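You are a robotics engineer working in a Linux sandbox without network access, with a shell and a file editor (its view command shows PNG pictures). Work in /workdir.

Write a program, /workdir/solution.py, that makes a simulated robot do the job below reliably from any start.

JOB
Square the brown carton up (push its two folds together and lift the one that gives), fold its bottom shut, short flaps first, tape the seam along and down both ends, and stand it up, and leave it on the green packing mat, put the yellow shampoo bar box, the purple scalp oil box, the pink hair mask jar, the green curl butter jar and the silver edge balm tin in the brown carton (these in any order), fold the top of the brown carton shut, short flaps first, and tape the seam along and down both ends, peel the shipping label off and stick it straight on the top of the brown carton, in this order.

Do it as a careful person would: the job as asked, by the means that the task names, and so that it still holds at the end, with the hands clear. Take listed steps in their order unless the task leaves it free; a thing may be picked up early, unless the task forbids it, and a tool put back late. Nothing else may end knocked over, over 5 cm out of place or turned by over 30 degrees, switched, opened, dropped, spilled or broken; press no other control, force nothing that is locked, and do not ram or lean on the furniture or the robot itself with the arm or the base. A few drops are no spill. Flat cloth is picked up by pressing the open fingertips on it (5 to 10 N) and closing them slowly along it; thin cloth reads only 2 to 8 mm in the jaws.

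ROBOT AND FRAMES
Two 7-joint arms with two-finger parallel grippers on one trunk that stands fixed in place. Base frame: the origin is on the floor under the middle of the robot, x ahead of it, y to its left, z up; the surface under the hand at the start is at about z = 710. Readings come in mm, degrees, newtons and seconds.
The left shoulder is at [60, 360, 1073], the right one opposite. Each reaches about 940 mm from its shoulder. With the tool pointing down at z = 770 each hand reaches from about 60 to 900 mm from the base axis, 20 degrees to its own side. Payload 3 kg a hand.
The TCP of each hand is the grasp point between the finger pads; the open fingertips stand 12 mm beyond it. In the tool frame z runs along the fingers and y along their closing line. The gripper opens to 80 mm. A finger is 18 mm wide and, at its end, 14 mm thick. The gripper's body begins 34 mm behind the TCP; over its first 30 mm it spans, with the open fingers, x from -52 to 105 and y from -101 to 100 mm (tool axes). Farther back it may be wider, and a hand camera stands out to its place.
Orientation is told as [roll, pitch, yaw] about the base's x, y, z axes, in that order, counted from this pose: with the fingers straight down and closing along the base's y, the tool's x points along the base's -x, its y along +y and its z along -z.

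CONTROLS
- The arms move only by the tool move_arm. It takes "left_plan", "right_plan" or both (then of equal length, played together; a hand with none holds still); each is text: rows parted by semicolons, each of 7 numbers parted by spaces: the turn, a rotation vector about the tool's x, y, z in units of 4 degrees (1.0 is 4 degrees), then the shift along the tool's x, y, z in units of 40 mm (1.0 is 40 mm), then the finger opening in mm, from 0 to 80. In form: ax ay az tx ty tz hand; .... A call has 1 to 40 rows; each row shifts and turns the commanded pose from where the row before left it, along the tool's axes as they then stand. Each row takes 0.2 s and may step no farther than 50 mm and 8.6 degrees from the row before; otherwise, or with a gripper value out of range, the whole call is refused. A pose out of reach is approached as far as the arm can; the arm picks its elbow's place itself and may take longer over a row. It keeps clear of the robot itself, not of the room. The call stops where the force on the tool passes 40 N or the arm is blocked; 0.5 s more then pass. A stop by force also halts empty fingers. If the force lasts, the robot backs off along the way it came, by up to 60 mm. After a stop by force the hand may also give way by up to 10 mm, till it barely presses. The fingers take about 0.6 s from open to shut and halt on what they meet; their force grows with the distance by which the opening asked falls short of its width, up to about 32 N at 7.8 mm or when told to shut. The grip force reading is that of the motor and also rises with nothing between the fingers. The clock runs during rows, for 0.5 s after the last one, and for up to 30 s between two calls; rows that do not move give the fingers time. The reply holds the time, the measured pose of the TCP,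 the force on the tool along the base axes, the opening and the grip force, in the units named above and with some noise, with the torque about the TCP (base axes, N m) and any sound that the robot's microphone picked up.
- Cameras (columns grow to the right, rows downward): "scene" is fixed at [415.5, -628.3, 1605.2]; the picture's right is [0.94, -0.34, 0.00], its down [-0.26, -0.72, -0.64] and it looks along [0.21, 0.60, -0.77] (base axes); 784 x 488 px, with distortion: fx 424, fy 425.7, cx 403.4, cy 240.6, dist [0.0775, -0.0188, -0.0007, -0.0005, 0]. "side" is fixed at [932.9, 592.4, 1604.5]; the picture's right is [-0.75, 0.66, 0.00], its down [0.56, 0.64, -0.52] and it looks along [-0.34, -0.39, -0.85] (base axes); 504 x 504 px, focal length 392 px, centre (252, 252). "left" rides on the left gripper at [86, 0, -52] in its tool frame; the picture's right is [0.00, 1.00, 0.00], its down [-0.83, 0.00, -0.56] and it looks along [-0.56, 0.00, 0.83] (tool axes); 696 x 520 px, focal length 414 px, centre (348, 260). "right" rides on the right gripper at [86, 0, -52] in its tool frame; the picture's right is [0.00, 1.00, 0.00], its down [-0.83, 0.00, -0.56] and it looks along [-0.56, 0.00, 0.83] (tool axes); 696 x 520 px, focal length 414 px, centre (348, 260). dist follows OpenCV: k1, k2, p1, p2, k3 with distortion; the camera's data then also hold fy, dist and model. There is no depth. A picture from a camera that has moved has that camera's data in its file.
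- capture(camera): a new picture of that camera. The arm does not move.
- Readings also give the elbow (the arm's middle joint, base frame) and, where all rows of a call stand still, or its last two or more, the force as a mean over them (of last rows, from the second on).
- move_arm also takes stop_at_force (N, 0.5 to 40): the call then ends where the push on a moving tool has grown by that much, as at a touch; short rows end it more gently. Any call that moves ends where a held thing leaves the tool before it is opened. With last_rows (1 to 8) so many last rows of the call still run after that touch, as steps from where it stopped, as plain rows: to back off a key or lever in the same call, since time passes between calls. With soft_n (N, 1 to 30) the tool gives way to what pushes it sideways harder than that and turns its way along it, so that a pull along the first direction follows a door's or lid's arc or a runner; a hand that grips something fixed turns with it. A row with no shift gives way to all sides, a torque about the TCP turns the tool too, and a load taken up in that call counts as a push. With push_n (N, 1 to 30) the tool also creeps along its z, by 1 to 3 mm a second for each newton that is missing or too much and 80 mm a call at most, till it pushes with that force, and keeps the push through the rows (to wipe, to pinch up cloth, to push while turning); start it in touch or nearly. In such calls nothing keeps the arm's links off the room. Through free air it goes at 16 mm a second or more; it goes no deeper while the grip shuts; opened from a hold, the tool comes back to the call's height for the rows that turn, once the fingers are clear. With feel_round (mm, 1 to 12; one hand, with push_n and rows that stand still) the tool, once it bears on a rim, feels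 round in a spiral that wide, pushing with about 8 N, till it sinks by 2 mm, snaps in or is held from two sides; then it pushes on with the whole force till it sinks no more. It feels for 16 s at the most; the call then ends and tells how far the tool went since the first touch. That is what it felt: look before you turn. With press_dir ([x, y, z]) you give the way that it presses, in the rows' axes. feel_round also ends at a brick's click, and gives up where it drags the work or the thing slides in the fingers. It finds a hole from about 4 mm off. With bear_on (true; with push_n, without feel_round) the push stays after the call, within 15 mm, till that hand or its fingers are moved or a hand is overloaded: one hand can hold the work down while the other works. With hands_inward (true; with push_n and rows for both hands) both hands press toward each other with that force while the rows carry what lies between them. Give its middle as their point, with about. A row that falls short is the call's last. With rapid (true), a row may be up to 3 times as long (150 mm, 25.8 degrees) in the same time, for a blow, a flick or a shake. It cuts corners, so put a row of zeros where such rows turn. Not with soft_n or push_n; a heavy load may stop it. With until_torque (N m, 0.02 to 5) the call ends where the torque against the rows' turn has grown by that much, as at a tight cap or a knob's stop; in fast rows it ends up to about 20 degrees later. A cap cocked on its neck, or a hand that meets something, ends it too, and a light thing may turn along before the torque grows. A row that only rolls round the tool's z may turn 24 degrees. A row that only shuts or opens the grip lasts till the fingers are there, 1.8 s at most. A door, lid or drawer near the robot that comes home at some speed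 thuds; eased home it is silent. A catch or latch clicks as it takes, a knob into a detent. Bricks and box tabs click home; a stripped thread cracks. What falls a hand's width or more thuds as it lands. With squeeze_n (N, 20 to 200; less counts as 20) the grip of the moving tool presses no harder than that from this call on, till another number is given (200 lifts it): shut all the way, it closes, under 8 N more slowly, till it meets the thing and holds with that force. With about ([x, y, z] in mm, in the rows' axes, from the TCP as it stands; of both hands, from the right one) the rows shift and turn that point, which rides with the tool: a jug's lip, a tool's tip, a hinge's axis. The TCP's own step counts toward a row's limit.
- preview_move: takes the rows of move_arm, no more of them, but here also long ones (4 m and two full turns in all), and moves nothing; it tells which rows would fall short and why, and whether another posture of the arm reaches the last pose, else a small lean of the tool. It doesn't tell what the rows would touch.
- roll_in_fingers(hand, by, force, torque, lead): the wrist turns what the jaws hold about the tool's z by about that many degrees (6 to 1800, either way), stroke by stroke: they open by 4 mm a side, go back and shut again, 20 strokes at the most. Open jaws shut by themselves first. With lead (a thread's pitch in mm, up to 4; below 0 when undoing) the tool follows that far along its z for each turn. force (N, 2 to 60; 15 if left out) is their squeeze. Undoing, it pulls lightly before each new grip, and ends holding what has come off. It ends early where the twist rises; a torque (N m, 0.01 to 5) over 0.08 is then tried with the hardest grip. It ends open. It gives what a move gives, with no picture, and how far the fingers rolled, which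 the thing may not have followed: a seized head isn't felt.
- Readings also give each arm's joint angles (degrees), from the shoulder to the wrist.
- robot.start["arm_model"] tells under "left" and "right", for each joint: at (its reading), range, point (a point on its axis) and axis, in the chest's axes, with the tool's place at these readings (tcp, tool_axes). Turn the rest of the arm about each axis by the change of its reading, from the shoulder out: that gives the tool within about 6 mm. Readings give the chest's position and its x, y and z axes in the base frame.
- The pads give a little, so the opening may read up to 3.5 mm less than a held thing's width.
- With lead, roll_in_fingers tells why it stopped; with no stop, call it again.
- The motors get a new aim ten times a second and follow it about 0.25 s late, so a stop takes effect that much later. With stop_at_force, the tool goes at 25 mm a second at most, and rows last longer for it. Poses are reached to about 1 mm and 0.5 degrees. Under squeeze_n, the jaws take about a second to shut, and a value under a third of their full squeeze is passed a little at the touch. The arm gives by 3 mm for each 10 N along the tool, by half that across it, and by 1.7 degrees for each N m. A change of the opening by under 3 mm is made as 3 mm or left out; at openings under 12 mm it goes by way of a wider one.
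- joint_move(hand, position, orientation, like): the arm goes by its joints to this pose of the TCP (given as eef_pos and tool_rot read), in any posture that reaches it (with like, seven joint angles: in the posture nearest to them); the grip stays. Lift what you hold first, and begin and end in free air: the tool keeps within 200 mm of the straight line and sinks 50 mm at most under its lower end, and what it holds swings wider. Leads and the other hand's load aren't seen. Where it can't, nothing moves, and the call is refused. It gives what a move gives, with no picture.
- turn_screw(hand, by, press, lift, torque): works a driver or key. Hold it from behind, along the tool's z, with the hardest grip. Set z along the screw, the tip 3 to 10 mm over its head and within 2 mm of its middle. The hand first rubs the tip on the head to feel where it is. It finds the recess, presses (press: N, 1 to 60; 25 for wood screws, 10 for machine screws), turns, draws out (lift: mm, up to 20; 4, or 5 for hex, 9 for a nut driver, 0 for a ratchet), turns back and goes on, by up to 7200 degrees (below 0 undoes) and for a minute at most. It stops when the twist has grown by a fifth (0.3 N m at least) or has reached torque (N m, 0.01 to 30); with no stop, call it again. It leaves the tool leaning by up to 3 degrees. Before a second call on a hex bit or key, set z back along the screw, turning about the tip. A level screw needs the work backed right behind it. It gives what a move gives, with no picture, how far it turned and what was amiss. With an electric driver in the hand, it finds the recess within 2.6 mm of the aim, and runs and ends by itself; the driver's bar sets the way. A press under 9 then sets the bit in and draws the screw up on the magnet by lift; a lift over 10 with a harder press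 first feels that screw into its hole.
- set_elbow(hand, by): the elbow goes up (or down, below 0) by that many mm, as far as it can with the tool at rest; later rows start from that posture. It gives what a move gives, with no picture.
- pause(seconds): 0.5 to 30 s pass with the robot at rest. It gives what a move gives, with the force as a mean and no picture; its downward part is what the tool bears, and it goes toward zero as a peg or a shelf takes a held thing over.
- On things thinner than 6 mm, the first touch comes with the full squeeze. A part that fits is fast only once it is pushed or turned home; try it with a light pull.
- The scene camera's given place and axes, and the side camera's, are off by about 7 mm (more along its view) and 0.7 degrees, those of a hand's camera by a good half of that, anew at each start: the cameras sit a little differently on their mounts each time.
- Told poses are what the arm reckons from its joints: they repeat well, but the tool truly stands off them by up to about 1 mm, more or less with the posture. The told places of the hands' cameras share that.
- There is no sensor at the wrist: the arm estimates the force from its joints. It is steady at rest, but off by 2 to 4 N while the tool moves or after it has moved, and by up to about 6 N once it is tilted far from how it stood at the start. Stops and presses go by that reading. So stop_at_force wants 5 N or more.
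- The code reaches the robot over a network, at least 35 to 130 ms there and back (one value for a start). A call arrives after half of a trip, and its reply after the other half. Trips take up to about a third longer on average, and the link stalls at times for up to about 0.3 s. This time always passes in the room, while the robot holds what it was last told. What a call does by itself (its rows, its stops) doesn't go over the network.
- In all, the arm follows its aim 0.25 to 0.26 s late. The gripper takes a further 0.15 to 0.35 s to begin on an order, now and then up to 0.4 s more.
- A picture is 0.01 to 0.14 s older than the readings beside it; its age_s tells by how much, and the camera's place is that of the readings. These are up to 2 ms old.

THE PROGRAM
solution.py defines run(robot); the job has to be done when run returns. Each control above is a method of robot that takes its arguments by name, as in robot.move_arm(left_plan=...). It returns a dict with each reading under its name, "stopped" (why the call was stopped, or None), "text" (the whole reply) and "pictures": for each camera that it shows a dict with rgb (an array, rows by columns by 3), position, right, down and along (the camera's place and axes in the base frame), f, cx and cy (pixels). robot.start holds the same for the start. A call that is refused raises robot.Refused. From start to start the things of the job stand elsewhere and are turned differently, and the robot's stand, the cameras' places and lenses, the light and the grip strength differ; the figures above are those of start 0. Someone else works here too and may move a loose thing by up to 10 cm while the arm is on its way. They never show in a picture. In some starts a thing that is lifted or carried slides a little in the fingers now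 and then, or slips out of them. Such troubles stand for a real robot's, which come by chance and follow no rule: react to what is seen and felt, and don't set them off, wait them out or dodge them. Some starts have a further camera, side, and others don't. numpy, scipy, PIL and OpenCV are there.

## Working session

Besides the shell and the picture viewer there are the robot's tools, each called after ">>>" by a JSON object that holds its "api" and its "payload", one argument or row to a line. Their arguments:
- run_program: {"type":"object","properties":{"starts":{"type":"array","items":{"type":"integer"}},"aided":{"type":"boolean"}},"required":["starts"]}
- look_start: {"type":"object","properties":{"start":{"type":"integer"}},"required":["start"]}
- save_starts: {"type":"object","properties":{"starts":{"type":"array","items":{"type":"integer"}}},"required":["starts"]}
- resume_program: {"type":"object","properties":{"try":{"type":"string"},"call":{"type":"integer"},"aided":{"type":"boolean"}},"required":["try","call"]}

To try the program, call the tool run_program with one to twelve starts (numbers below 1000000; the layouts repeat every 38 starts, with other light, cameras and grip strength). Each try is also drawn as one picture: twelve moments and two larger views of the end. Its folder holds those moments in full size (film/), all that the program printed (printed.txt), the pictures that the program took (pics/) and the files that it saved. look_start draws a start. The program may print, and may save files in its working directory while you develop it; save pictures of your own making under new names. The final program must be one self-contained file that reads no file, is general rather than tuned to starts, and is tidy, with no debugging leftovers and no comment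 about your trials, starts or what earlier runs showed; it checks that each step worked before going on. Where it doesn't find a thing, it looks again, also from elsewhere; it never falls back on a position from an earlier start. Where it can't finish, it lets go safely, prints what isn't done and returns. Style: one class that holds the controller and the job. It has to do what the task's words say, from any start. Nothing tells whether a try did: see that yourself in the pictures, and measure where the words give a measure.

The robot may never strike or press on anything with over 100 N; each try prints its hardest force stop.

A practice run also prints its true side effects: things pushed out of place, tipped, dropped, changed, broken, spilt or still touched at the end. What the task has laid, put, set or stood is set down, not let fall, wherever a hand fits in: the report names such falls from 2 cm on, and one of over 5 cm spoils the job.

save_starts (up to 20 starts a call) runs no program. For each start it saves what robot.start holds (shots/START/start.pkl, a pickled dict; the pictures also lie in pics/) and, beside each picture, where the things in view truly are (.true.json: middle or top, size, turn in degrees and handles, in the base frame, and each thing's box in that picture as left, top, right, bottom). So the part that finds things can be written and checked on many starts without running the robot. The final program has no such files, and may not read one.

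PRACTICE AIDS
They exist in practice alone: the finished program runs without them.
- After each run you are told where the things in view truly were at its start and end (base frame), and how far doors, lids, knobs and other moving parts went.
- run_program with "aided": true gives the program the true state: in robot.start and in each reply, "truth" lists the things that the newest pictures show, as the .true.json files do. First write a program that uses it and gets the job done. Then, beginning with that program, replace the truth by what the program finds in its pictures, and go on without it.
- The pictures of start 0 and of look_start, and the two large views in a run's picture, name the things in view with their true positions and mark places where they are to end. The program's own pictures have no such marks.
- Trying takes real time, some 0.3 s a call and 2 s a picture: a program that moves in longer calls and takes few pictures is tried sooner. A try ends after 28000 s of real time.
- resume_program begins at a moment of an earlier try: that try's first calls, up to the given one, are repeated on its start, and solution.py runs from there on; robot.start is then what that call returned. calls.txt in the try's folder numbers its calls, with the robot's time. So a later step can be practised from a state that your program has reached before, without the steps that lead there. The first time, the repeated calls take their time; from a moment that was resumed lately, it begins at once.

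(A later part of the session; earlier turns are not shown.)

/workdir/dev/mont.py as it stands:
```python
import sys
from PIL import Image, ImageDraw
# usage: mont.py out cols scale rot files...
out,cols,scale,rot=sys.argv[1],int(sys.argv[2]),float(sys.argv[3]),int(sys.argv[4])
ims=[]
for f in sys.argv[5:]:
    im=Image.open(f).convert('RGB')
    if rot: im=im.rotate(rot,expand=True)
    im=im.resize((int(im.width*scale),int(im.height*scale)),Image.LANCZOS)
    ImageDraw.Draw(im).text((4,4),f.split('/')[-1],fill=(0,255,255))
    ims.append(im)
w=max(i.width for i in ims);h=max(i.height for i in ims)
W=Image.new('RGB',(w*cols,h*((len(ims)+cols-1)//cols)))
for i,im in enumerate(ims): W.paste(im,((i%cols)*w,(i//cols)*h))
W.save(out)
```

```bash
cd /workdir && sed -n 700,960p src/c_job.py; cat src/y_run.py; cat src/z_dev.py
```

```text
        self.pinch_longs(0.0)
        self.swivel('along', (0.0, 0.0))
        frame = self.carton @ shift(0, 0, CREASE['top'])
        self.pair(lambda s, a: long_pinch(frame, -s, 62, a), (12, 24, 35), step=10, swing=4)
        self.wait(3)
        self.pair(lambda s, a: long_pinch(frame, -s, 62, a), (24, 12), step=10, swing=4)
        self.shape = SPREAD
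        self.swivel('across', (12.0, 3.0))
        self.let_go_of_longs()

    def bend_shorts_out(self):
        """Lay the short top flaps flat outside, so that the hand gets down to the floor of the carton."""
        frame = self.carton @ rz(-90) @ shift(0, 0, CREASE['top'] - 2)
        angles = [0, 15, 30, 45, 60, 75, 90, 100, 110, 120, 130, 140]
        self.pair(lambda s: raised(inner_face(frame, s, 0, 15), 100), opening=80)
        self.pair(lambda s: inner_face(frame, s, 0, 10), step=25)
        self.pair(lambda s, a: inner_face(frame, s, a), angles, step=12)
        self.wait(3)
        self.pair(lambda s, a: inner_face(frame, s, a), [125, 110, 95, 80, 65], step=15)

    def room(self, name, grip):
        """How far the left arm in this grasp stays from the carton, the other goods and what stands behind the mat."""
        balls = arm_spheres(grip)
        if balls is None or arm_spheres(self.over(grip)) is None:
            return -np.inf
        boxes = [(self.carton @ shift(0, 0, 90), [LONG + 5, WIDE + 22, 90]),
                 (self.carton @ shift(0, 0, 106), [LONG + FLAP + 4, WIDE + 4, 12]),
                 (shift(self.mat[0] + 200, self.mat[1] - 115, TABLE) @ ry(36) @ shift(100, 0, 160), [100, 215, 170])]
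        boxes += [(raised(T, -self.sizes[n][2] / 2), np.array(self.sizes[n]) / 2 * (1 if 'box' in n else [0.9, 0.9, 1]))
                  for n, T in self.goods.items() if n != name]
        return min([clearance(balls, *box) for box in boxes] + [(balls[:, 2] - balls[:, 3]).min() - TABLE + 12])

    def plan_pick(self, name, place, leans=(LEAN, 0, 22, 30, 38, -13, -22, -30), tilts=(0, -12, 12, -22, 22)):
        """The score, yaw, lean and tilt of the best grasp: one with room, and like the one that loading needs."""
        length, width, _ = self.sizes[name]
        yaws = np.arange(-360, 361, 180) + yaw_of(place) if length > width else np.arange(-240, 121, 15)
        plans = [(-np.inf, 0, LEAN, 0)]
        for yaw, lean, tilt in itertools.product(filter(lambda a: wrist_allows(place, a), yaws), leans, tilts):
            room = self.room(name, grasp(place, yaw, lean, tilt))
            score = min(room, 20) + min(room - 8, 0) - 0.35 * abs(lean - LEAN) - 0.6 * abs(tilt) - 0.02 * abs(yaw)
            plans.append((score, yaw, lean, tilt))
        return max(plans)

    @staticmethod
    def over(grip):
        """A pose well above a grasp, drawn in toward the shoulder where the arm is stretched."""
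        away = grip[:2, 3] - SHOULDER[:2]
        return shift(*(-away / norm(away) * np.clip(norm(away) - 760, 0, 60)), 200) @ grip

    def carry_pose(self, yaw):
        return shift(min(self.carton[0, 3] - 40, 600), self.carton[1, 3] + 290, 985) @ rz(yaw) @ DOWN

    def pick(self, name):
        """Take one of the goods with the left hand and lift it. Returns the yaw, lean and tilt of the grasp."""
        self.see_good(name)
        score, *pose = self.plan_pick(name, self.goods[name])
        if score == -np.inf:
            raise RuntimeError('the %s is out of reach' % name)
        grip = grasp(self.goods[name], *pose)
        self.go([self.carry_pose(pose[0] / 2), self.over(grip), raised(grip, 45)], jaws={'left': 80})
        self.go(grip, step=15, stop_at_force=10)
        self.go(jaws={'left': 0}, rest=1)
        if abs(self.opening('left') - self.sizes[name][1] + 1.5) > 5:
            raise RuntimeError('the hand missed the %s' % name)
        self.way_back['left'] = [self.carry_pose(pose[0] / 2), self.over(grip)], grip
        self.go([raised(grip, 45), self.over(grip)])
        return pose

    def set_nearer(self, name, yaw, lean, tilt):
        """Put a thing that could only be taken askew down on a free spot, for a better grasp."""
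        def merit(plan):
            place, turned = plan
            return min(self.room(name, grasp(place, turned, lean, tilt)), self.plan_pick(name, place, [LEAN], [0])[0])

        spots = [(self.mat[0] + x, self.mat[1] + 172, MAT) for x in range(-115, 60, 35)] + self.vacated
        spots = [raised(shift(*p), self.sizes[name][2]) for p in spots]
        plans = [(p @ rz(a), a) for p in spots for a in range(-195, 121, 15) if wrist_allows(p, a)]
        place, turned = max(plans, key=merit)
        grip = grasp(place, turned, lean, tilt)
        self.put_down('left', [self.carry_pose((yaw + turned) / 2), self.over(grip)], grip)
        self.go(self.carry_pose(turned / 2))
        self.goods[name] = place

    def load(self, name):
        """Take one of the goods and set it down in its place in the carton."""
        yaw, lean, tilt = self.pick(name)
        if abs(lean - LEAN) > 18 or tilt:
            self.set_nearer(name, yaw, lean, tilt)
            yaw = self.pick(name)[0]
        along, tilt, lowest = SLOTS[name]
        _, width, height = self.sizes[name]

        def slot(z):
            return self.carton @ rz(-90) @ shift(7, along, z - MAT) @ rx(tilt) @ ry(LEAN) @ DOWN

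        self.go([self.carry_pose(yaw / 2), slot(970), slot(860)])
        self.go(slot(lowest + 35 + height - GOODS[name][2]), step=15)
        self.move(slot(lowest), step=5, stop_at_force=6)
        if not self.holds('left') or self.aim['left'][2, 3] > MAT + CREASE['top']:
            raise RuntimeError('the %s did not go into the carton' % name)
        self.go(jaws={'left': width + 8}, rest=1)
        self.note_packed(name)
        self.go([slot(830), slot(970)], step=25)

    def note_packed(self, name):
        place = self.goods.pop(name)
        self.vacated.append((*place[:2, 3], place[2, 3] - self.sizes[name][2]))
        self.packed.append(name)

    def is_packed(self, name):
        """Whether this thing was let go in the carton, or else has slipped from the hand and shows in it."""
        self.see_carton()
        if name in self.goods:
            view = self.look_from('left', self.carton @ rz(-90) @ shift(20, 0, 270) @ ry(22) @ DOWN)
            score, place, _ = max((find_good(view, name, self.carton[:2, 3], 130, MAT + z) for z in (6, 40)), key=lambda f: f[0])
            if score > 0.55 and (np.abs(apply(inv(self.carton), place[:3, 3])[:2]) < [LONG, WIDE]).all():
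                self.note_packed(name)
            self.step_back()
        return name in self.packed

    def fill(self):
        self.until(lambda: self.see_carton() == SPREAD, self.spread_longs)
        self.bring_to('across')
        self.until(lambda: self.flaps_are(OPEN_WIDE, SPREAD), self.bend_shorts_out)
        for name in GOODS:
            if name not in self.goods:
                self.see_good(name)
        for name in SLOTS:
            self.until(lambda: self.is_packed(name), lambda: self.load(name), 4)

    def raise_shorts(self):
        """Get under the short flaps, which lie flat outside, and bring them upright."""
        frame = self.carton @ rz(-90) @ shift(0, 0, CREASE['top'] - 4)

        def under(side, angle, gap=0.0, out=0.0, up=0.0):
            return outer_face(frame @ shift(0, side * out, up), side, LONG, angle, 64, np.interp(angle, [-60, 20], [35, 25]), gap)

        self.pair(lambda s: under(s, -88, 4, 28, 150), opening=80)
        self.pair(lambda s, out: under(s, -88, 4, out), [28, 0], step=25)
        self.pair(under, [-80, -65, -50, -35, -15, 0, 15, 30, 45], step=10)
        self.wait(3)
        self.pair(lambda s, v: under(s, *v), [(25,), (5,), (-15, 10), (-15, 10, 20, 90)], step=20)

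    # ------------------------------------------------------------------ label

    def stick_label(self):
        """Peel the label by its overhanging end, lay it along the right half of the top, and press it on."""
        self.see_label()
        feed = self.label
        steep = np.interp(norm(feed[:2, 3] - SHOULDER[:2] * [1, -1]), [420, 500], [67, 55])

        def lower_tip(frame, x, z, opening=0.0, tilt=steep):
            return frame @ shift(x, 0, z) @ ry(tilt - 90) @ shift(opening / 2, 0, 12) @ edgewise(-1)

        top = self.carton @ shift(-3, -33, CREASE['top'] + 2)

        def dab(x, z):
            return top @ shift(x + 3, 0, z) @ rz(-15) @ rx(-30) @ shift(0, 9, 12) @ edgewise(1)

        self.go(self.parking(1), lower_tip(feed, -68, 100, 40), jaws={'left': 8, 'right': 40})
        self.go(right=lower_tip(feed, -68, 20, 40), step=25)
        self.go(right=[lower_tip(feed, x, z, 40) for x, z in ((-68, -16), (-47, -16), (-43, 4), (-35, 23))], step=8)
        for opening in (20, 0):
            self.go(right=lower_tip(feed, -35, 23, opening), jaws={'right': opening}, step=4, rest=1)
        self.go(right=[lower_tip(feed, x, z) for x, z in ((-20, 50), (0, 80), (0, 170))], step=10)
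        self.go(right=[lower_tip(top, -5, 150, 0, 50), lower_tip(top, -2, 100, 0, 45)], step=25)
        self.go(right=[lower_tip(top, x, z, 0, 45) for x, z in ((-2, 84), (-22, 60), (-33, 36), (-37, 20))], step=5)
        # The glue holds on to the lower finger, so the other hand keeps the label down while that finger draws out.
        self.go([shift(30, 150, 40) @ dab(40, 20), dab(40, 20), dab(40, 6)], step=30)
        self.bear_down('left', lambda z: dab(40, z), -2, 9, step=2)
        self.go(right=lower_tip(top, -37, 20, 16, 45), jaws={'right': 16}, step=4, rest=2)
        self.go(right=[lower_tip(top, x, z, 16, 45) for x, z in ((-55, 19), (-70, 21))], step=6)
        self.move(right=[top @ shift(0, y, z) @ inv(top) @ self.aim['right'] for y, z in ((-60, 25), (-200, 170))])
        for x in (0, -38):
            self.go([raised(self.aim['left'], 14), dab(x, 12), dab(x, 5)], step=20)
            self.bear_down('left', lambda z: dab(x, z), -2, 9, step=2)
        self.go([dab(-38, 30), shift(0, 150, 130) @ dab(0, 30)])

    def label_is_on(self):
        """Whether the label lies on the top, along the seam."""
        self.see_carton()
        top = self.carton @ shift(0, 0, CREASE['top'] + BOARD)
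        view = self.look_down('right', top[:2, 3])
        fits = [fit_label(view, top @ shift(x, y, 0)) for x in (-15, 0, 15) for y in (-40, -25)]
        steps, place = max(fits, key=lambda fit: fit[0].sum())
        self.step_back()
        return np.sort(steps)[1] > 0.15 and abs(wrap(yaw_of(place) - yaw_of(top), 90)) < 10

    def is_on_mat(self):
        corners = apply(self.carton, rectangle((-LONG - BOARD, LONG + BOARD), (-WIDE - BOARD, WIDE + BOARD)))
        return (np.abs(corners[:, :2] - self.mat) < MAT_HALF).all()

    def push_onto_mat(self):
        """A carton that was drawn over the near edge of the mat, to be within reach, is pushed back."""
        goal = on_mat(self.mat[0] - 22, self.carton[1, 3])

        def push(frame, gap=0.0):
            return frame @ shift(-LONG - BOARD - 9 - gap, 0, CREASE['top'] - 12) @ DOWN

        self.go(right=raised(push(self.carton, 15), 90), jaws={'right': 80})
        self.go(right=push(self.carton, 15), step=20)
        self.go(right=[push(blend(self.carton, goal, t)) for t in (0, 0.5, 1)], step=6, swing=2)
        self.go(right=[push(goal, 20), raised(push(goal, 20), 90)], step=20)
        self.carton = goal

    # ------------------------------------------------------------------ the job

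    def stand_up(self):
        self.until(lambda: self.see_carton(FLAT, LYING, TUBE) == TUBE, self.erect, 6)

    def fold_bottom(self):
        self.bring_to('tube')
        self.until(lambda: self.flaps_are(BOTTOM_SHORTS, TUBE), self.fold_shorts)
        self.bring_to('along')
        self.until(lambda: self.flaps_are(BOTTOM_ROOF, BOTTOM_SHORTS), self.fold_longs)

    def turn_upright(self):
        def is_upright():
            self.see_carton(UPRIGHT, BOTTOM_SHUT)
            self.shape = UPRIGHT if abs(yaw_of(self.carton)) > 45 else BOTTOM_SHUT
            return self.shape == UPRIGHT

        self.until(is_upright, self.stand_upright)

    def fold_top(self):
        self.until(lambda: self.flaps_are(SPREAD, OPEN_WIDE), self.raise_shorts)
        self.until(lambda: self.flaps_are(TOP_SHORTS, SPREAD), self.fold_shorts)
        self.bring_to('along')
        self.until(lambda: self.flaps_are(TOP_ROOF, TOP_SHORTS), self.fold_longs)

    def put_label_on(self):
        self.until(self.label_is_on, self.stick_label)

    def leave_on_mat(self):
        if not self.is_on_mat():
            self.until(lambda: self.see_carton() and self.is_on_mat(), self.push_onto_mat)

    def run(self):
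        steps = [('find the things', self.survey), ('square the carton up', self.stand_up), ('fold the bottom', self.fold_bottom),
                 ('tape the bottom', self.tape), ('stand the carton up', self.turn_upright), ('put the goods in', self.fill),
                 ('fold the top', self.fold_top), ('tape the top', self.tape), ('stick the label on', self.put_label_on),
                 ('leave the carton on the mat', self.leave_on_mat)]
        while steps:
            try:
                steps[0][1]()
            except (RuntimeError, self.robot.Refused) as trouble:
                with contextlib.suppress(RuntimeError, self.robot.Refused):
                    self.draw_clear()
                print('Stopped, as %s. Not done: %s.' % (trouble, ', '.join(name for name, _ in steps)))
                return
            steps.pop(0)
        print('The carton is packed, taped and labelled.')


def run(robot):
    Packer(robot).run()

import pickle, sys, traceback
NAMES = {'silver tin': 'silver edge balm tin', 'yellow box': 'yellow shampoo bar box', 'pink jar': 'pink hair mask jar', 'purple box': 'purple scalp oil box', 'green jar': 'green curl butter jar'}
def r1(v, n=0): return str(np.round(np.asarray(v, float), n).tolist() if n else np.round(np.asarray(v, float)).astype(int).tolist()).replace(' ', '')
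class Aided(Packer):
    """logs only; truth (if any) is never used for control"""
    count = 0
    def __init__(s, robot):
        super().__init__(robot); s.logf = open('log.txt', 'w'); s.known = {}; s.fresh = {}; s.calls = 0; s.learn()
    def log(s, *a): print(*a, file=s.logf, flush=True)
    def learn(s, reply=None):
        s.fresh = {t['name']: t for t in (reply or s.now).get('truth') or []}
        for n, t in s.fresh.items():
            if n in s.known and 'carton' not in n and 'gun' not in n and 'centre' in t and t['centre'][2] < 750 and s.known[n]['centre'][2] < 750 and norm(np.subtract(t['centre'], s.known[n]['centre'])) > 5:
                s.log('MOVED', n, r1(s.known[n]['centre']), r1(t['centre']), t.get('tilt'))
        s.known.update(s.fresh)
    def state(s):
        d = s.fresh; c = d.get('brown carton'); g = d.get('red tape gun')
        o = ['C%s y%.0f t%.0f' % (r1(c['centre']), c['yaw'], c['tilt'])] if c else []
        o += sorted(''.join(w[0] for w in n.split()[2:]) + '=%.0f' % t['now'] for n, t in d.items() if 'now' in t and abs(t['now']) > 1.5 and n[13:] not in ('back wall',))
        if g and g['centre'][2] > 741: o.append('G%s t%.0f' % (r1(g['centre']), g['tilt']))
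        g = d.get('shipping label')
        if g and abs(g['centre'][2] - 785) > 1: o.append('LAB%s y%.0f t%.0f' % (r1(g['centre']), g['yaw'], g['tilt']))
        return ' '.join(o)
    def where(s):
        f = sys._getframe(2)
        while f.f_code.co_name in ('move', 'go', 'pair', 'roll', '<lambda>', 'wait', 'note', 'lift', 'travel', '<listcomp>', 'look_from', 'look_down', 'picture'): f = f.f_back
        return '%s:%d' % (f.f_code.co_name, f.f_lineno)
    def note(s, reply):
        super().note(reply); s.learn(); s.calls += 1
        extra = [l for l in reply['text'].split('\n') if not l.startswith(('left_', 'right_', 'time', 'chest', 'left joints', 'right joints', 'stops so', 'pict', 'truth'))]
        s.log('%4.0f #%d %-18s' % (reply['time_s'], s.calls, s.where()), ' | '.join('%s F%s M%s o%.1f' % (r1(reply[h + '_eef_pos']), r1(s.force(h)), r1(s.moment(h)[1], 2), s.opening(h)) for h in HANDS), s.state(), ' '.join(extra)[:200])
        if reply['stopped'] and 'as much as was asked' not in reply['text'] or 'short' in reply['text']:
            s.log('      q', r1(reply['left_joint angles']), r1(reply['right_joint angles']))
    def shot(s, cam, tag):
        r = s.robot.capture(camera=cam); s.learn(r); p = r['pictures'][cam]; s.calls += 1
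        s.count += 1; name = '%03d_%s_%s' % (s.count, tag.replace('_', '-').replace(' ', '-'), cam)
        cv2.imwrite(name + '.png', np.asarray(p['rgb'])[:, :, ::-1])
        pickle.dump({'pic': {k: p[k] for k in p if k != 'rgb'}, 'truth': r.get('truth'), 'tool': {h: s.tool(h) for h in HANDS}, 'guess': s.carton, 'shape': s.shape, 'mat': s.mat, 'mounts': s.mounts,
                     'state': {k: v for k, v in vars(s).items() if k in ('mat', 'mounts', 'carton', 'shape', 'skew', 'gun', 'gun_home', 'label', 'goods', 'sizes', 'packed', 'vacated')}, 'call': s.calls}, open(name + '.pkl', 'wb'))
        return p
    def picture(s, hand):
        view = read_picture(s.shot(hand, s.where().split(':')[0]), hand); view.pose = view.told @ s.mounts[hand]
        return view
    def see_carton(s, *shapes):
        old = s.carton; r = super().see_carton(*shapes)
        s.log('LOOK %d' % s.count, s.shape, r1(s.carton[:2, 3]), '%.1f' % yaw_of(s.carton), 'skew %.0f' % s.skew, 'off', r1((s.carton - old)[:2, 3]), '%.0f' % wrap(yaw_of(s.carton) - yaw_of(old), 180), s.state())
        return r
    def seek(s, hand, name, *a):
        n0 = s.count; r = super().seek(hand, name, *a); t = s.known.get({'tape gun': 'red tape gun', 'label': 'shipping label'}.get(name) or NAMES[name])
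        s.log('SEEK %d' % s.count, name, s.count - n0, r1(r[0][:3, 3]), '%.0f' % yaw_of(r[0]), 'tilt %.0f' % np.degrees(np.arccos(min(r[0][2, 2], 1))), r[1:], 'err %s' % r1(r[0][:2, 3] - t['centre'][:2], 1) if t else '')
        return r
    def until(s, done, action, tries=3):
        def act():
            try: action()
            except RuntimeError as e:
                at = [(f.name, f.lineno) for f in traceback.extract_tb(e.__traceback__)[1:] if f.name not in ('<lambda>', 'go', 'pair', 'until', 'act')][:3]
                s.log('TROUBLE', e, at); print('%.0f' % s.now['time_s'], str(e)[:110].replace('a hand did not get where it was sent', ''), at[-1]); raise
        def check():
            ok = done()
            if not ok and done.__name__ not in ('<lambda>',) or not ok and action.__name__ not in ('erect', '<lambda>', 'grab'): s.log('UNDONE', action.__name__); print('%.0f' % s.now['time_s'], 'undone', action.__name__)
            return ok
        super().until(check, act, tries)
    def survey(s):
        super().survey(); t = s.known.get('green packing mat')
        s.log('MAT', r1(s.mat, 1), t and t['top'])
def run(robot):
    b = Aided(robot); b.run()
    b.log('END', r1(b.mat, 1), [r1(M[:3, 3], 1) for M in b.mounts.values()])
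    b.shot('scene', 'end')
```

```bash
cd /workdir && ls; ls dev; cat dev/mk.sh dev/sum.sh dev/tb.sh dev/res.py; ls -d tries/* 2>/dev/null | tail -20; df -h . | tail -1
```

```text
dev
pics
runs
shots
solution.py
src
start0
v
_x.py
aik.py
base0.py
chk.py
dbg.py
ds.py
e1.py
e10.py
e11.py
e12.py
e13.py
e14.py
e15.py
e16.py
e17.py
e18.py
e19.py
e2.py
e20.py
e21.py
e22.py
e23.py
e24.py
e25.py
e26.py
e27.py
e28.py
e29.py
e3.py
e30.py
e31.py
e32.py
e33.py
e34.py
e35.py
e36.py
e37.py
e38.py
e39.py
e4.py
e40.py
e41.py
e42.py
e43.py
e44.py
e45.py
e46.py
e47.py
e48.py
e49.py
e5.py
e50.py
e51.py
e52.py
e6.py
e7.py
e8.py
e9.py
f1.py
f2.py
k_plot.py
k_tape.py
kin.py
lg.sh
lib.py
mk.sh
mock.py
mont.py
motion.py
ortho.py
pickstat.py
res.py
sum.sh
t1.py
t2.py
t3.py
t4.py
t5.py
tb.sh
tr.py
v1.py
v2.py
v3.py
w1.py
w2.py
w3.py
w4.py
w5.py
w6.py
w7.py
w8.py
x1.py
x2.py
#!/bin/bash
# dev/mk.sh [experiment.py] : solution.py = program + dev logging + experiment;  dev/mk.sh final : program only
cd /workdir
if [ "$1" = final ]; then cat src/a_geo.py src/b_vision.py src/c_job.py src/y_run.py > solution.py
else cat src/a_geo.py src/b_vision.py src/c_job.py src/z_dev.py $1 > solution.py; fi
python -c "import solution"
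#!/bin/bash
# dev/sum.sh RUNNO : troubles and end state of each start
for d in /workdir/runs/$1_*; do echo "== ${d##*/} $(tail -1 $d/printed.txt | cut -c1-90)"; grep "TROUBLE\|UNDONE" $d/log.txt | sed 's/a hand did not get where it was sent//; s/ (the readings.*measured one//; s/; the commanded pose is now the measured one//; s/the force on the tool//' | cut -c1-170; done
#!/bin/bash
# dev/tb.sh RUN pattern before after [nth] [L|R] [width]
n=$(grep -n "$2" /workdir/runs/$1/log.txt | sed -n "${5:-1}p" | cut -d: -f1)
sed -n "$((n-$3)),$((n+$4))p" /workdir/runs/$1/log.txt | sed 's/  */ /g; s/ o79.9//g; s/ o80.0//g; s/ o80.1//g; s/the force on the tool //; s/ (the readings.*//; s/; the commanded.*//; s/a hand did not get where it was sent//' | { case "$6" in R) sed 's/ \[[^|]*| / /';; L) sed 's/ | \[[^ ]* F[^ ]* M[^ ]*\( o[0-9.]*\)\?/ /';; *) cat;; esac; } | sed "${NOC:+s/C\[.*t[0-9]* \([a-z]*=-\?[0-9]* \)*//}" | cut -c1-${7:-230}

def restore(b, pkl):
    d = pickle.load(open(pkl, 'rb')); vars(b).update(d['state']); b.calls = d['call']; b.mat_views = [None] * 16; b.count = 100
    b.wait(0.5); b.aim = {h: b.tool(h) for h in HANDS}
    return b
/dev/vda        252G  5.3G   76G   7% /
```

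```bash
cd /workdir && ls runs | tail -20; dev/sum.sh 078
```

```text
073_start30
073_start5
073_start9
074_start21
075_start12
076_start12
077_start12
078_start114
078_start115
078_start118
078_start120
078_start121
078_start122
078_start124
078_start125
078_start127
078_start128
078_start129
078_start130
079_start0
== 078_start114 The carton is packed, taped and labelled.
TROUBLE  (stopped in row 3 (left hand):  changed by as much as was asked; the commanded pose now lies on the row's line, as far along as the tool got) [('load', 1405), ('
TROUBLE  (stopped in row 3 (left hand):  changed by as much as was asked; the commanded pose now lies on the row's line, as far along as the tool got) [('load', 1405), ('
UNDONE tape_seam
== 078_start115 Stopped, as a hand did not get where it was sent (stopped in row 8 (right hand): the force
TROUBLE  (out of reach) [('tape_seam', 1223), ('roll', 1182)]
UNDONE tape_seam
TROUBLE  (out of reach) [('tape_seam', 1223), ('roll', 1182)]
UNDONE tape_seam
TROUBLE  (stopped in row 8 (right hand):  passed its limit at 52 N) [('grab', 1143)]
TROUBLE  (stopped in row 8 (right hand):  passed its limit at 54 N) [('grab', 1143)]
TROUBLE  (stopped in row 8 (right hand):  passed its limit at 43 N) [('grab', 1143)]
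TROUBLE  (stopped in row 8 (right hand):  passed its limit at 43 N) [('tape_seam', 1202), ('take_gun', 1156)]
UNDONE tape_seam
== 078_start118 Stopped, as a hand did not get where it was sent (out of reach). Not done: stick the label
TROUBLE  (out of reach) [('stick_label', 1481)]
UNDONE stick_label
TROUBLE  (out of reach) [('stick_label', 1481)]
UNDONE stick_label
TROUBLE  (out of reach) [('stick_label', 1481)]
UNDONE stick_label
== 078_start120 The carton is packed, taped and labelled.
TROUBLE the flat carton would not come into line [('erect', 1039), ('align_flat', 975)]
TROUBLE the flat carton would not come into line [('erect', 1039), ('align_flat', 975)]
UNDONE tape_seam
== 078_start121 The carton is packed, taped and labelled.
== 078_start122 Stopped, as a hand did not get where it was sent (out of reach). Not done: tape the top, s
TROUBLE  (out of reach) [('tape_seam', 1223), ('roll', 1182)]
UNDONE tape_seam
TROUBLE  (out of reach) [('tape_seam', 1223), ('roll', 1182)]
UNDONE tape_seam
TROUBLE  (out of reach) [('tape_seam', 1223), ('roll', 1182)]
UNDONE tape_seam
== 078_start124 The carton is packed, taped and labelled.
TROUBLE  (stopped in row 5 (left hand): the held thing left the tool) [('load', 1405), ('pick', 1385)]
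UNDONE tape_seam
== 078_start125 The carton is packed, taped and labelled.
TROUBLE  (out of reach) [('tape_seam', 1223), ('roll', 1182)]
UNDONE tape_seam
TROUBLE  (stopped in row 19 (left hand):  passed its limit at 40 N) [('stick_label', 1488)]
== 078_start127 The carton is packed, taped and labelled.
UNDONE tape_seam
TROUBLE the hand missed the pink jar [('load', 1405), ('pick', 1383)]
TROUBLE  (stopped in row 19 (left hand):  passed its limit at 40 N) [('stick_label', 1488)]
== 078_start128 The carton is packed, taped and labelled.
== 078_start129 Stopped, as a hand did not get where it was sent (out of reach). Not done: stick the label
TROUBLE  (out of reach) [('stick_label', 1481)]
UNDONE stick_label
TROUBLE  (out of reach) [('stick_label', 1481)]
UNDONE stick_label
TROUBLE  (out of reach) [('stick_label', 1481)]
UNDONE stick_label
== 078_start130 The carton is packed, taped and labelled.
TROUBLE the hand missed the silver tin [('load', 1405), ('pick', 1383)]
```

```bash
cd /workdir && NOC=1 dev/tb.sh 078_start114 "UNDONE tape_seam" 58 0 1 R 150
```

```text
 707 #360 fold_longs:1121 [674,-52,832] F[-3,-3,8] M-0.19 o79.7 
 712 #361 fold_longs:1122 [674,-52,832] F[-3,-3,8] M-0.19 o79.7 
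 714 #362 fold_longs:1123 [674,-82,925] F[0,0,-3] M-0.22 o79.8 
 715 #363 step_back:802 [673,-83,989] F[0,0,-2] M-0.09 o79.8 
 717 #364 step_back:803 [607,-262,1029] F[0,0,-1] M-0.2 o79.8 
LOOK 81 ('top', 62, -10) [638,-23] 2.5 skew -2 off [-1,4] 2 rtf=89
 721 #367 seek:897 [592,-244,984] F[-2,0,0] M-0.53 o79.8 
 723 #369 seek:907 [572,-173,984] F[-1,0,-1] M-0.41 o79.8 
SEEK 83 tape gun 2 [624,-244,739] 0 tilt 0 () err [1.5,2.3]
 726 #371 grab:1143 [563,-260,806] F[-1,2,0] M-0.42 o49.8 
 728 #372 grab:1144 [583,-260,738] F[0,0,-1] M-0.28 o49.8 
 730 #373 grab:1145 [583,-260,738] F[0,-2,0] M-0.14 o21.8 
 731 #374 grab:1152 [582,-260,778] F[-1,0,-7] M-0.17 o21.8 
 734 #375 tape_seam:1203 [582,-260,927] F[1,2,-6] M0.11 o21.8 
MOVED yellow shampoo bar box [573,-15,734] [572,-4,734] 0
MOVED pink hair mask jar [645,-14,736] [644,-7,736] 0
 736 #376 bear_down:719 [582,-260,928] F[1,1,-7] M0.04 o21.8 
 738 #377 bear_down:725 [582,-260,928] F[1,1,-8] M0.03 o21.8 
 743 #378 tape_seam:1206 [808,-17,956] F[-2,1,-7] M-0.29 o21.8 
 744 #379 dab:1190 [798,-17,951] F[-1,1,-6] M-0.24 o21.8 
 745 #380 dab:1191 [782,-19,952] F[7,1,-7] M-1.34 o22.3 heard: rip
 746 #381 dab:1192 [797,-16,951] F[-2,-1,-6] M-0.4 o21.8 
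 746 #382 dab:1190 [797,-16,965] F[-2,1,-8] M-0.55 o21.8 
 747 #383 dab:1191 [782,-18,967] F[5,0,-7] M-1.39 o22.3 heard: rip
 748 #384 dab:1192 [797,-16,965] F[-2,0,-7] M-0.21 o21.8 
 749 #385 dab:1190 [797,-16,983] F[-2,0,-7] M-0.44 o21.8 
 750 #386 dab:1191 [782,-18,985] F[6,0,-7] M-1.51 o22.3 heard: rip
 750 #387 dab:1192 [797,-16,984] F[-4,0,-7] M-0.48 o21.8 
 752 #388 tape_seam:1210 [768,-18,1024] F[-2,1,-7] M-0.18 o21.8 
 754 #389 tape_seam:1213 [767,-18,1011] F[0,1,5] M-0.07 o21.8 heard: rip
 759 #390 tape_seam:1218 [648,-21,1014] F[0,1,6] M-0.54 o21.8 heard: rip, rip, rip
 764 #391 tape_seam:1219 [647,-22,1014] F[-1,0,6] M-0.22 o21.8 heard: rip
 772 #392 tape_seam:1220 [466,-29,996] F[1,-1,1] M-0.71 o21.8 heard: rip, rip
 773 #393 tape_seam:1221 [467,-30,995] F[-3,-2,1] M-0.8 o21.8 
 775 #394 bear_down:719 [466,-29,996] F[-1,0,0] M-0.72 o21.8 
 781 #395 tape_seam:1223 [341,-33,881] F[-2,1,-7] M0.06 o21.8 
 784 #396 tape_seam:1224 [352,-32,847] F[-11,1,-5] M0.44 o21.8 
 787 #397 tape_seam:1227 [412,-31,922] F[-3,1,-8] M-0.04 o22.3 
 788 #398 tape_seam:1227 [423,-30,929] F[-3,1,-8] M-0.11 o22.3 
 789 #399 tape_seam:1227 [433,-30,936] F[-4,1,-7] M0.04 o22.3 heard: snap
 791 #400 tape_seam:1233 [402,-31,955] F[0,-1,-8] M-0.11 o22.3 
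 794 #401 tape_seam:1235 [507,-219,1027] F[-1,2,-7] M-0.18 o22.0 
 799 #402 put_down:760 [582,-259,759] F[-2,0,-4] M-0.13 o21.8 
 801 #403 put_down:761 [583,-258,739] F[0,2,-6] M-0.06 o21.8 hand): changed by as much as was asked
 802 #404 put_down:762 [584,-258,740] F[0,0,-1] M-0.27 o51.9 
 804 #405 put_down:763 [556,-262,898] F[2,0,-3] M-0.12 o51.9 
 805 #406 step_back:802 [557,-262,990] F[1,1,-4] M-0.04 o51.9 
 808 #407 step_back:803 [611,-259,1030] F[-1,0,-4] M-0.22 
 810 #408 step_back:803 [611,-259,1030] F[0,0,-4] M0.01 
LOOK 85 ('top', 90, 90) [638,-14] -2.0 skew -3 off [0,9] -4 rtf=90
 814 #411 seam_is_taped:1247 [740,-19,914] F[0,0,-2] M-0.01 
 815 #413 step_back:802 [741,-19,989] F[0,0,-2] M-0.43 
 818 #414 step_back:803 [611,-251,1030] F[-2,1,-2] M-0.32 
 819 #415 step_back:803 [612,-250,1030] F[-1,1,-2] M-0.31 
 822 #416 seam_is_taped:1247 [496,-10,951] F[1,-1,-1] M-0.23 
 823 #418 step_back:802 [497,-10,992] F[0,0,-3] M-0.25 
 827 #419 step_back:803 [611,-250,1030] F[0,0,-2] M-0.15 
 828 #420 step_back:803 [611,-250,1030] F[0,0,-2] M-0.14 
UNDONE tape_seam
```

```bash
cd /workdir && NOC=1 dev/tb.sh 078_start127 "UNDONE tape_seam" 58 0 1 R 150
```

```text
 128 #66 swivel:1070 [676,-49,951] F[-3,-1,6] M0.27 o3.4 
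 130 #67 let_go_of_longs:1075 [676,-48,951] F[0,-1,2] M0.03 o43.8 
 131 #68 let_go_of_longs:1076 [676,-49,1020] F[0,0,1] M-0.09 o43.8 
 134 #69 step_back:803 [591,-207,1030] F[-1,-2,2] M-0.08 o79.8 
LOOK 19 ('bottom', 90, 0) [624,32] -0.0 skew 2 off [5,4] -0 rbf=90
 136 #72 fold_longs:1108 [626,-81,1015] F[-1,0,0] M-0.11 o79.8 
 137 #73 fold_longs:1109 [626,-81,945] F[-1,-2,1] M-0.18 o79.8 
 139 #74 fold_longs:1110 [627,-37,942] F[-1,-9,5] M-0.24 o79.8 
 142 #75 fold_longs:1113 [628,3,906] F[0,-4,8] M-0.14 o79.8 
 146 #76 fold_longs:1122 [628,3,906] F[0,-4,8] M-0.15 o79.8 
 149 #77 fold_longs:1123 [626,-28,995] F[-1,-1,3] M-0.21 o79.8 
 151 #78 step_back:803 [596,-203,1030] F[-2,-2,1] M-0.13 o79.8 
LOOK 21 ('bottom', 90, 52) [623,36] -1.0 skew 2 off [-1,4] -1 rbf=90
 154 #81 seek:897 [600,-187,984] F[0,-1,3] M0.08 o79.8 
 156 #83 seek:907 [583,-116,985] F[0,-1,1] M0.13 o79.8 
SEEK 23 tape gun 2 [631,-187,739] 0 tilt 0 () err [1.6,2.8]
 160 #85 grab:1143 [572,-187,804] F[1,-1,2] M0.08 o49.8 
 161 #86 grab:1144 [593,-203,739] F[-1,0,1] M-0.09 o49.8 
 163 #87 grab:1145 [594,-202,743] F[1,1,7] M-0.13 o23.9 
 164 #88 grab:1152 [592,-204,778] F[0,0,-3] M0.39 o22.0 
 167 #89 tape_seam:1203 [593,-204,929] F[0,0,-2] M0.24 o22.0 
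 169 #90 bear_down:719 [592,-204,929] F[-1,-1,-1] M0.24 o22.0 
 175 #91 tape_seam:1206 [796,30,1030] F[-2,-3,-1] M-0.31 o21.8 
 176 #92 dab:1190 [785,31,1026] F[-2,-2,-4] M-0.29 o21.8 
 176 #93 dab:1191 [769,31,1026] F[3,-2,-3] M-1.06 o22.1 heard: rip
 177 #94 dab:1192 [785,31,1025] F[-4,-2,-3] M-0.35 o22.0 
 178 #95 dab:1190 [785,31,1039] F[-1,-2,-4] M-0.22 o22.0 
 179 #96 dab:1191 [769,31,1040] F[2,-1,-2] M-0.98 o22.1 heard: rip
 180 #97 dab:1192 [785,32,1040] F[-3,-3,-4] M-0.22 o22.0 
 181 #98 dab:1190 [786,31,1058] F[-2,-2,-2] M-0.22 o22.0 
 181 #99 dab:1191 [769,31,1059] F[1,-1,-3] M-1.05 o22.1 heard: rip
 182 #100 dab:1192 [785,31,1058] F[-2,-1,-2] M-0.29 o22.0 
 184 #101 tape_seam:1210 [757,32,1098] F[-2,-1,-4] M-0.22 o22.0 
 186 #102 tape_seam:1213 [755,32,1082] F[-5,-3,2] M-0.24 o21.8 heard: rip
 191 #103 tape_seam:1218 [635,35,1085] F[-1,-2,8] M-0.43 o21.8 heard: rip, rip, rip
 196 #104 tape_seam:1219 [635,35,1085] F[-2,-3,8] M-0.4 o21.8 
 203 #105 tape_seam:1220 [456,39,1068] F[-3,-3,2] M-0.72 o22.0 heard: rip
 205 #106 tape_seam:1221 [456,38,1068] F[-4,-3,3] M-0.56 o22.0 heard: snap, rip
 207 #107 bear_down:719 [455,38,1068] F[-3,-4,3] M-0.54 o22.0 
 208 #108 bear_down:725 [455,38,1068] F[-3,-4,3] M-0.57 o22.0 
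 213 #109 tape_seam:1223 [331,43,956] F[-4,-3,-3] M0.06 o21.8 
 216 #110 tape_seam:1224 [345,42,923] F[-12,-2,-2] M0.49 o23.2 
 219 #111 tape_seam:1227 [402,41,997] F[-5,-1,-2] M-0.12 o23.2 
 220 #112 tape_seam:1227 [413,41,1004] F[-2,-3,-1] M-0.17 o23.2 
 221 #113 tape_seam:1227 [422,40,1010] F[-7,-2,-2] M0.04 o23.0 heard: snap
 223 #114 tape_seam:1233 [392,41,1030] F[-3,-3,-3] M-0.17 o22.9 
 226 #115 tape_seam:1235 [495,-151,1099] F[-3,-3,-2] M-0.07 o22.0 
 231 #116 put_down:760 [591,-202,760] F[-1,0,-2] M0.05 o21.8 
 232 #117 put_down:761 [591,-203,747] F[-1,0,-2] M0.1 o21.8 hand): changed by as much as was asked
 234 #118 put_down:762 [592,-203,747] F[-1,0,0] M-0.18 o51.8 
 235 #119 put_down:763 [562,-204,899] F[0,-1,1] M0.1 o51.8 
 236 #120 step_back:802 [562,-203,990] F[-1,-1,0] M-0.18 o51.8 
 239 #121 step_back:803 [594,-199,1030] F[-1,-1,3] M-0.12 
LOOK 25 ('bottom', 90, 90) [625,28] 2.2 skew 4 off [2,-8] 3 rbf=90
 243 #124 seam_is_taped:1247 [594,-198,1031] F[-2,-1,3] M-0.19 
 246 #126 step_back:803 [595,-206,1031] F[0,-1,1] M-0.02 
 250 #127 seam_is_taped:1247 [595,-206,1031] F[-2,-2,1] M-0.22 
 253 #129 step_back:803 [595,-206,1031] F[-1,-1,1] M-0.16 
UNDONE tape_seam
```

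```bash
cd /workdir && ls runs/078_start114/ | grep png | sed -n 82,92p; python dev/mont.py v/m.png 2 1 0 runs/078_start114/08[4-7]_*.png; python dev/mont.py v/m2.png 2 1 0 runs/078_start127/02[4-7]_*.png
```

```text
082_seek_right.png
083_seek_right.png
084_see-carton_left.png
085_see-carton_right.png
086_seam-is-taped_right.png
087_seam-is-taped_right.png
088_seek_right.png
089_seek_right.png
090_see-carton_left.png
091_see-carton_right.png
092_seam-is-taped_right.png
```

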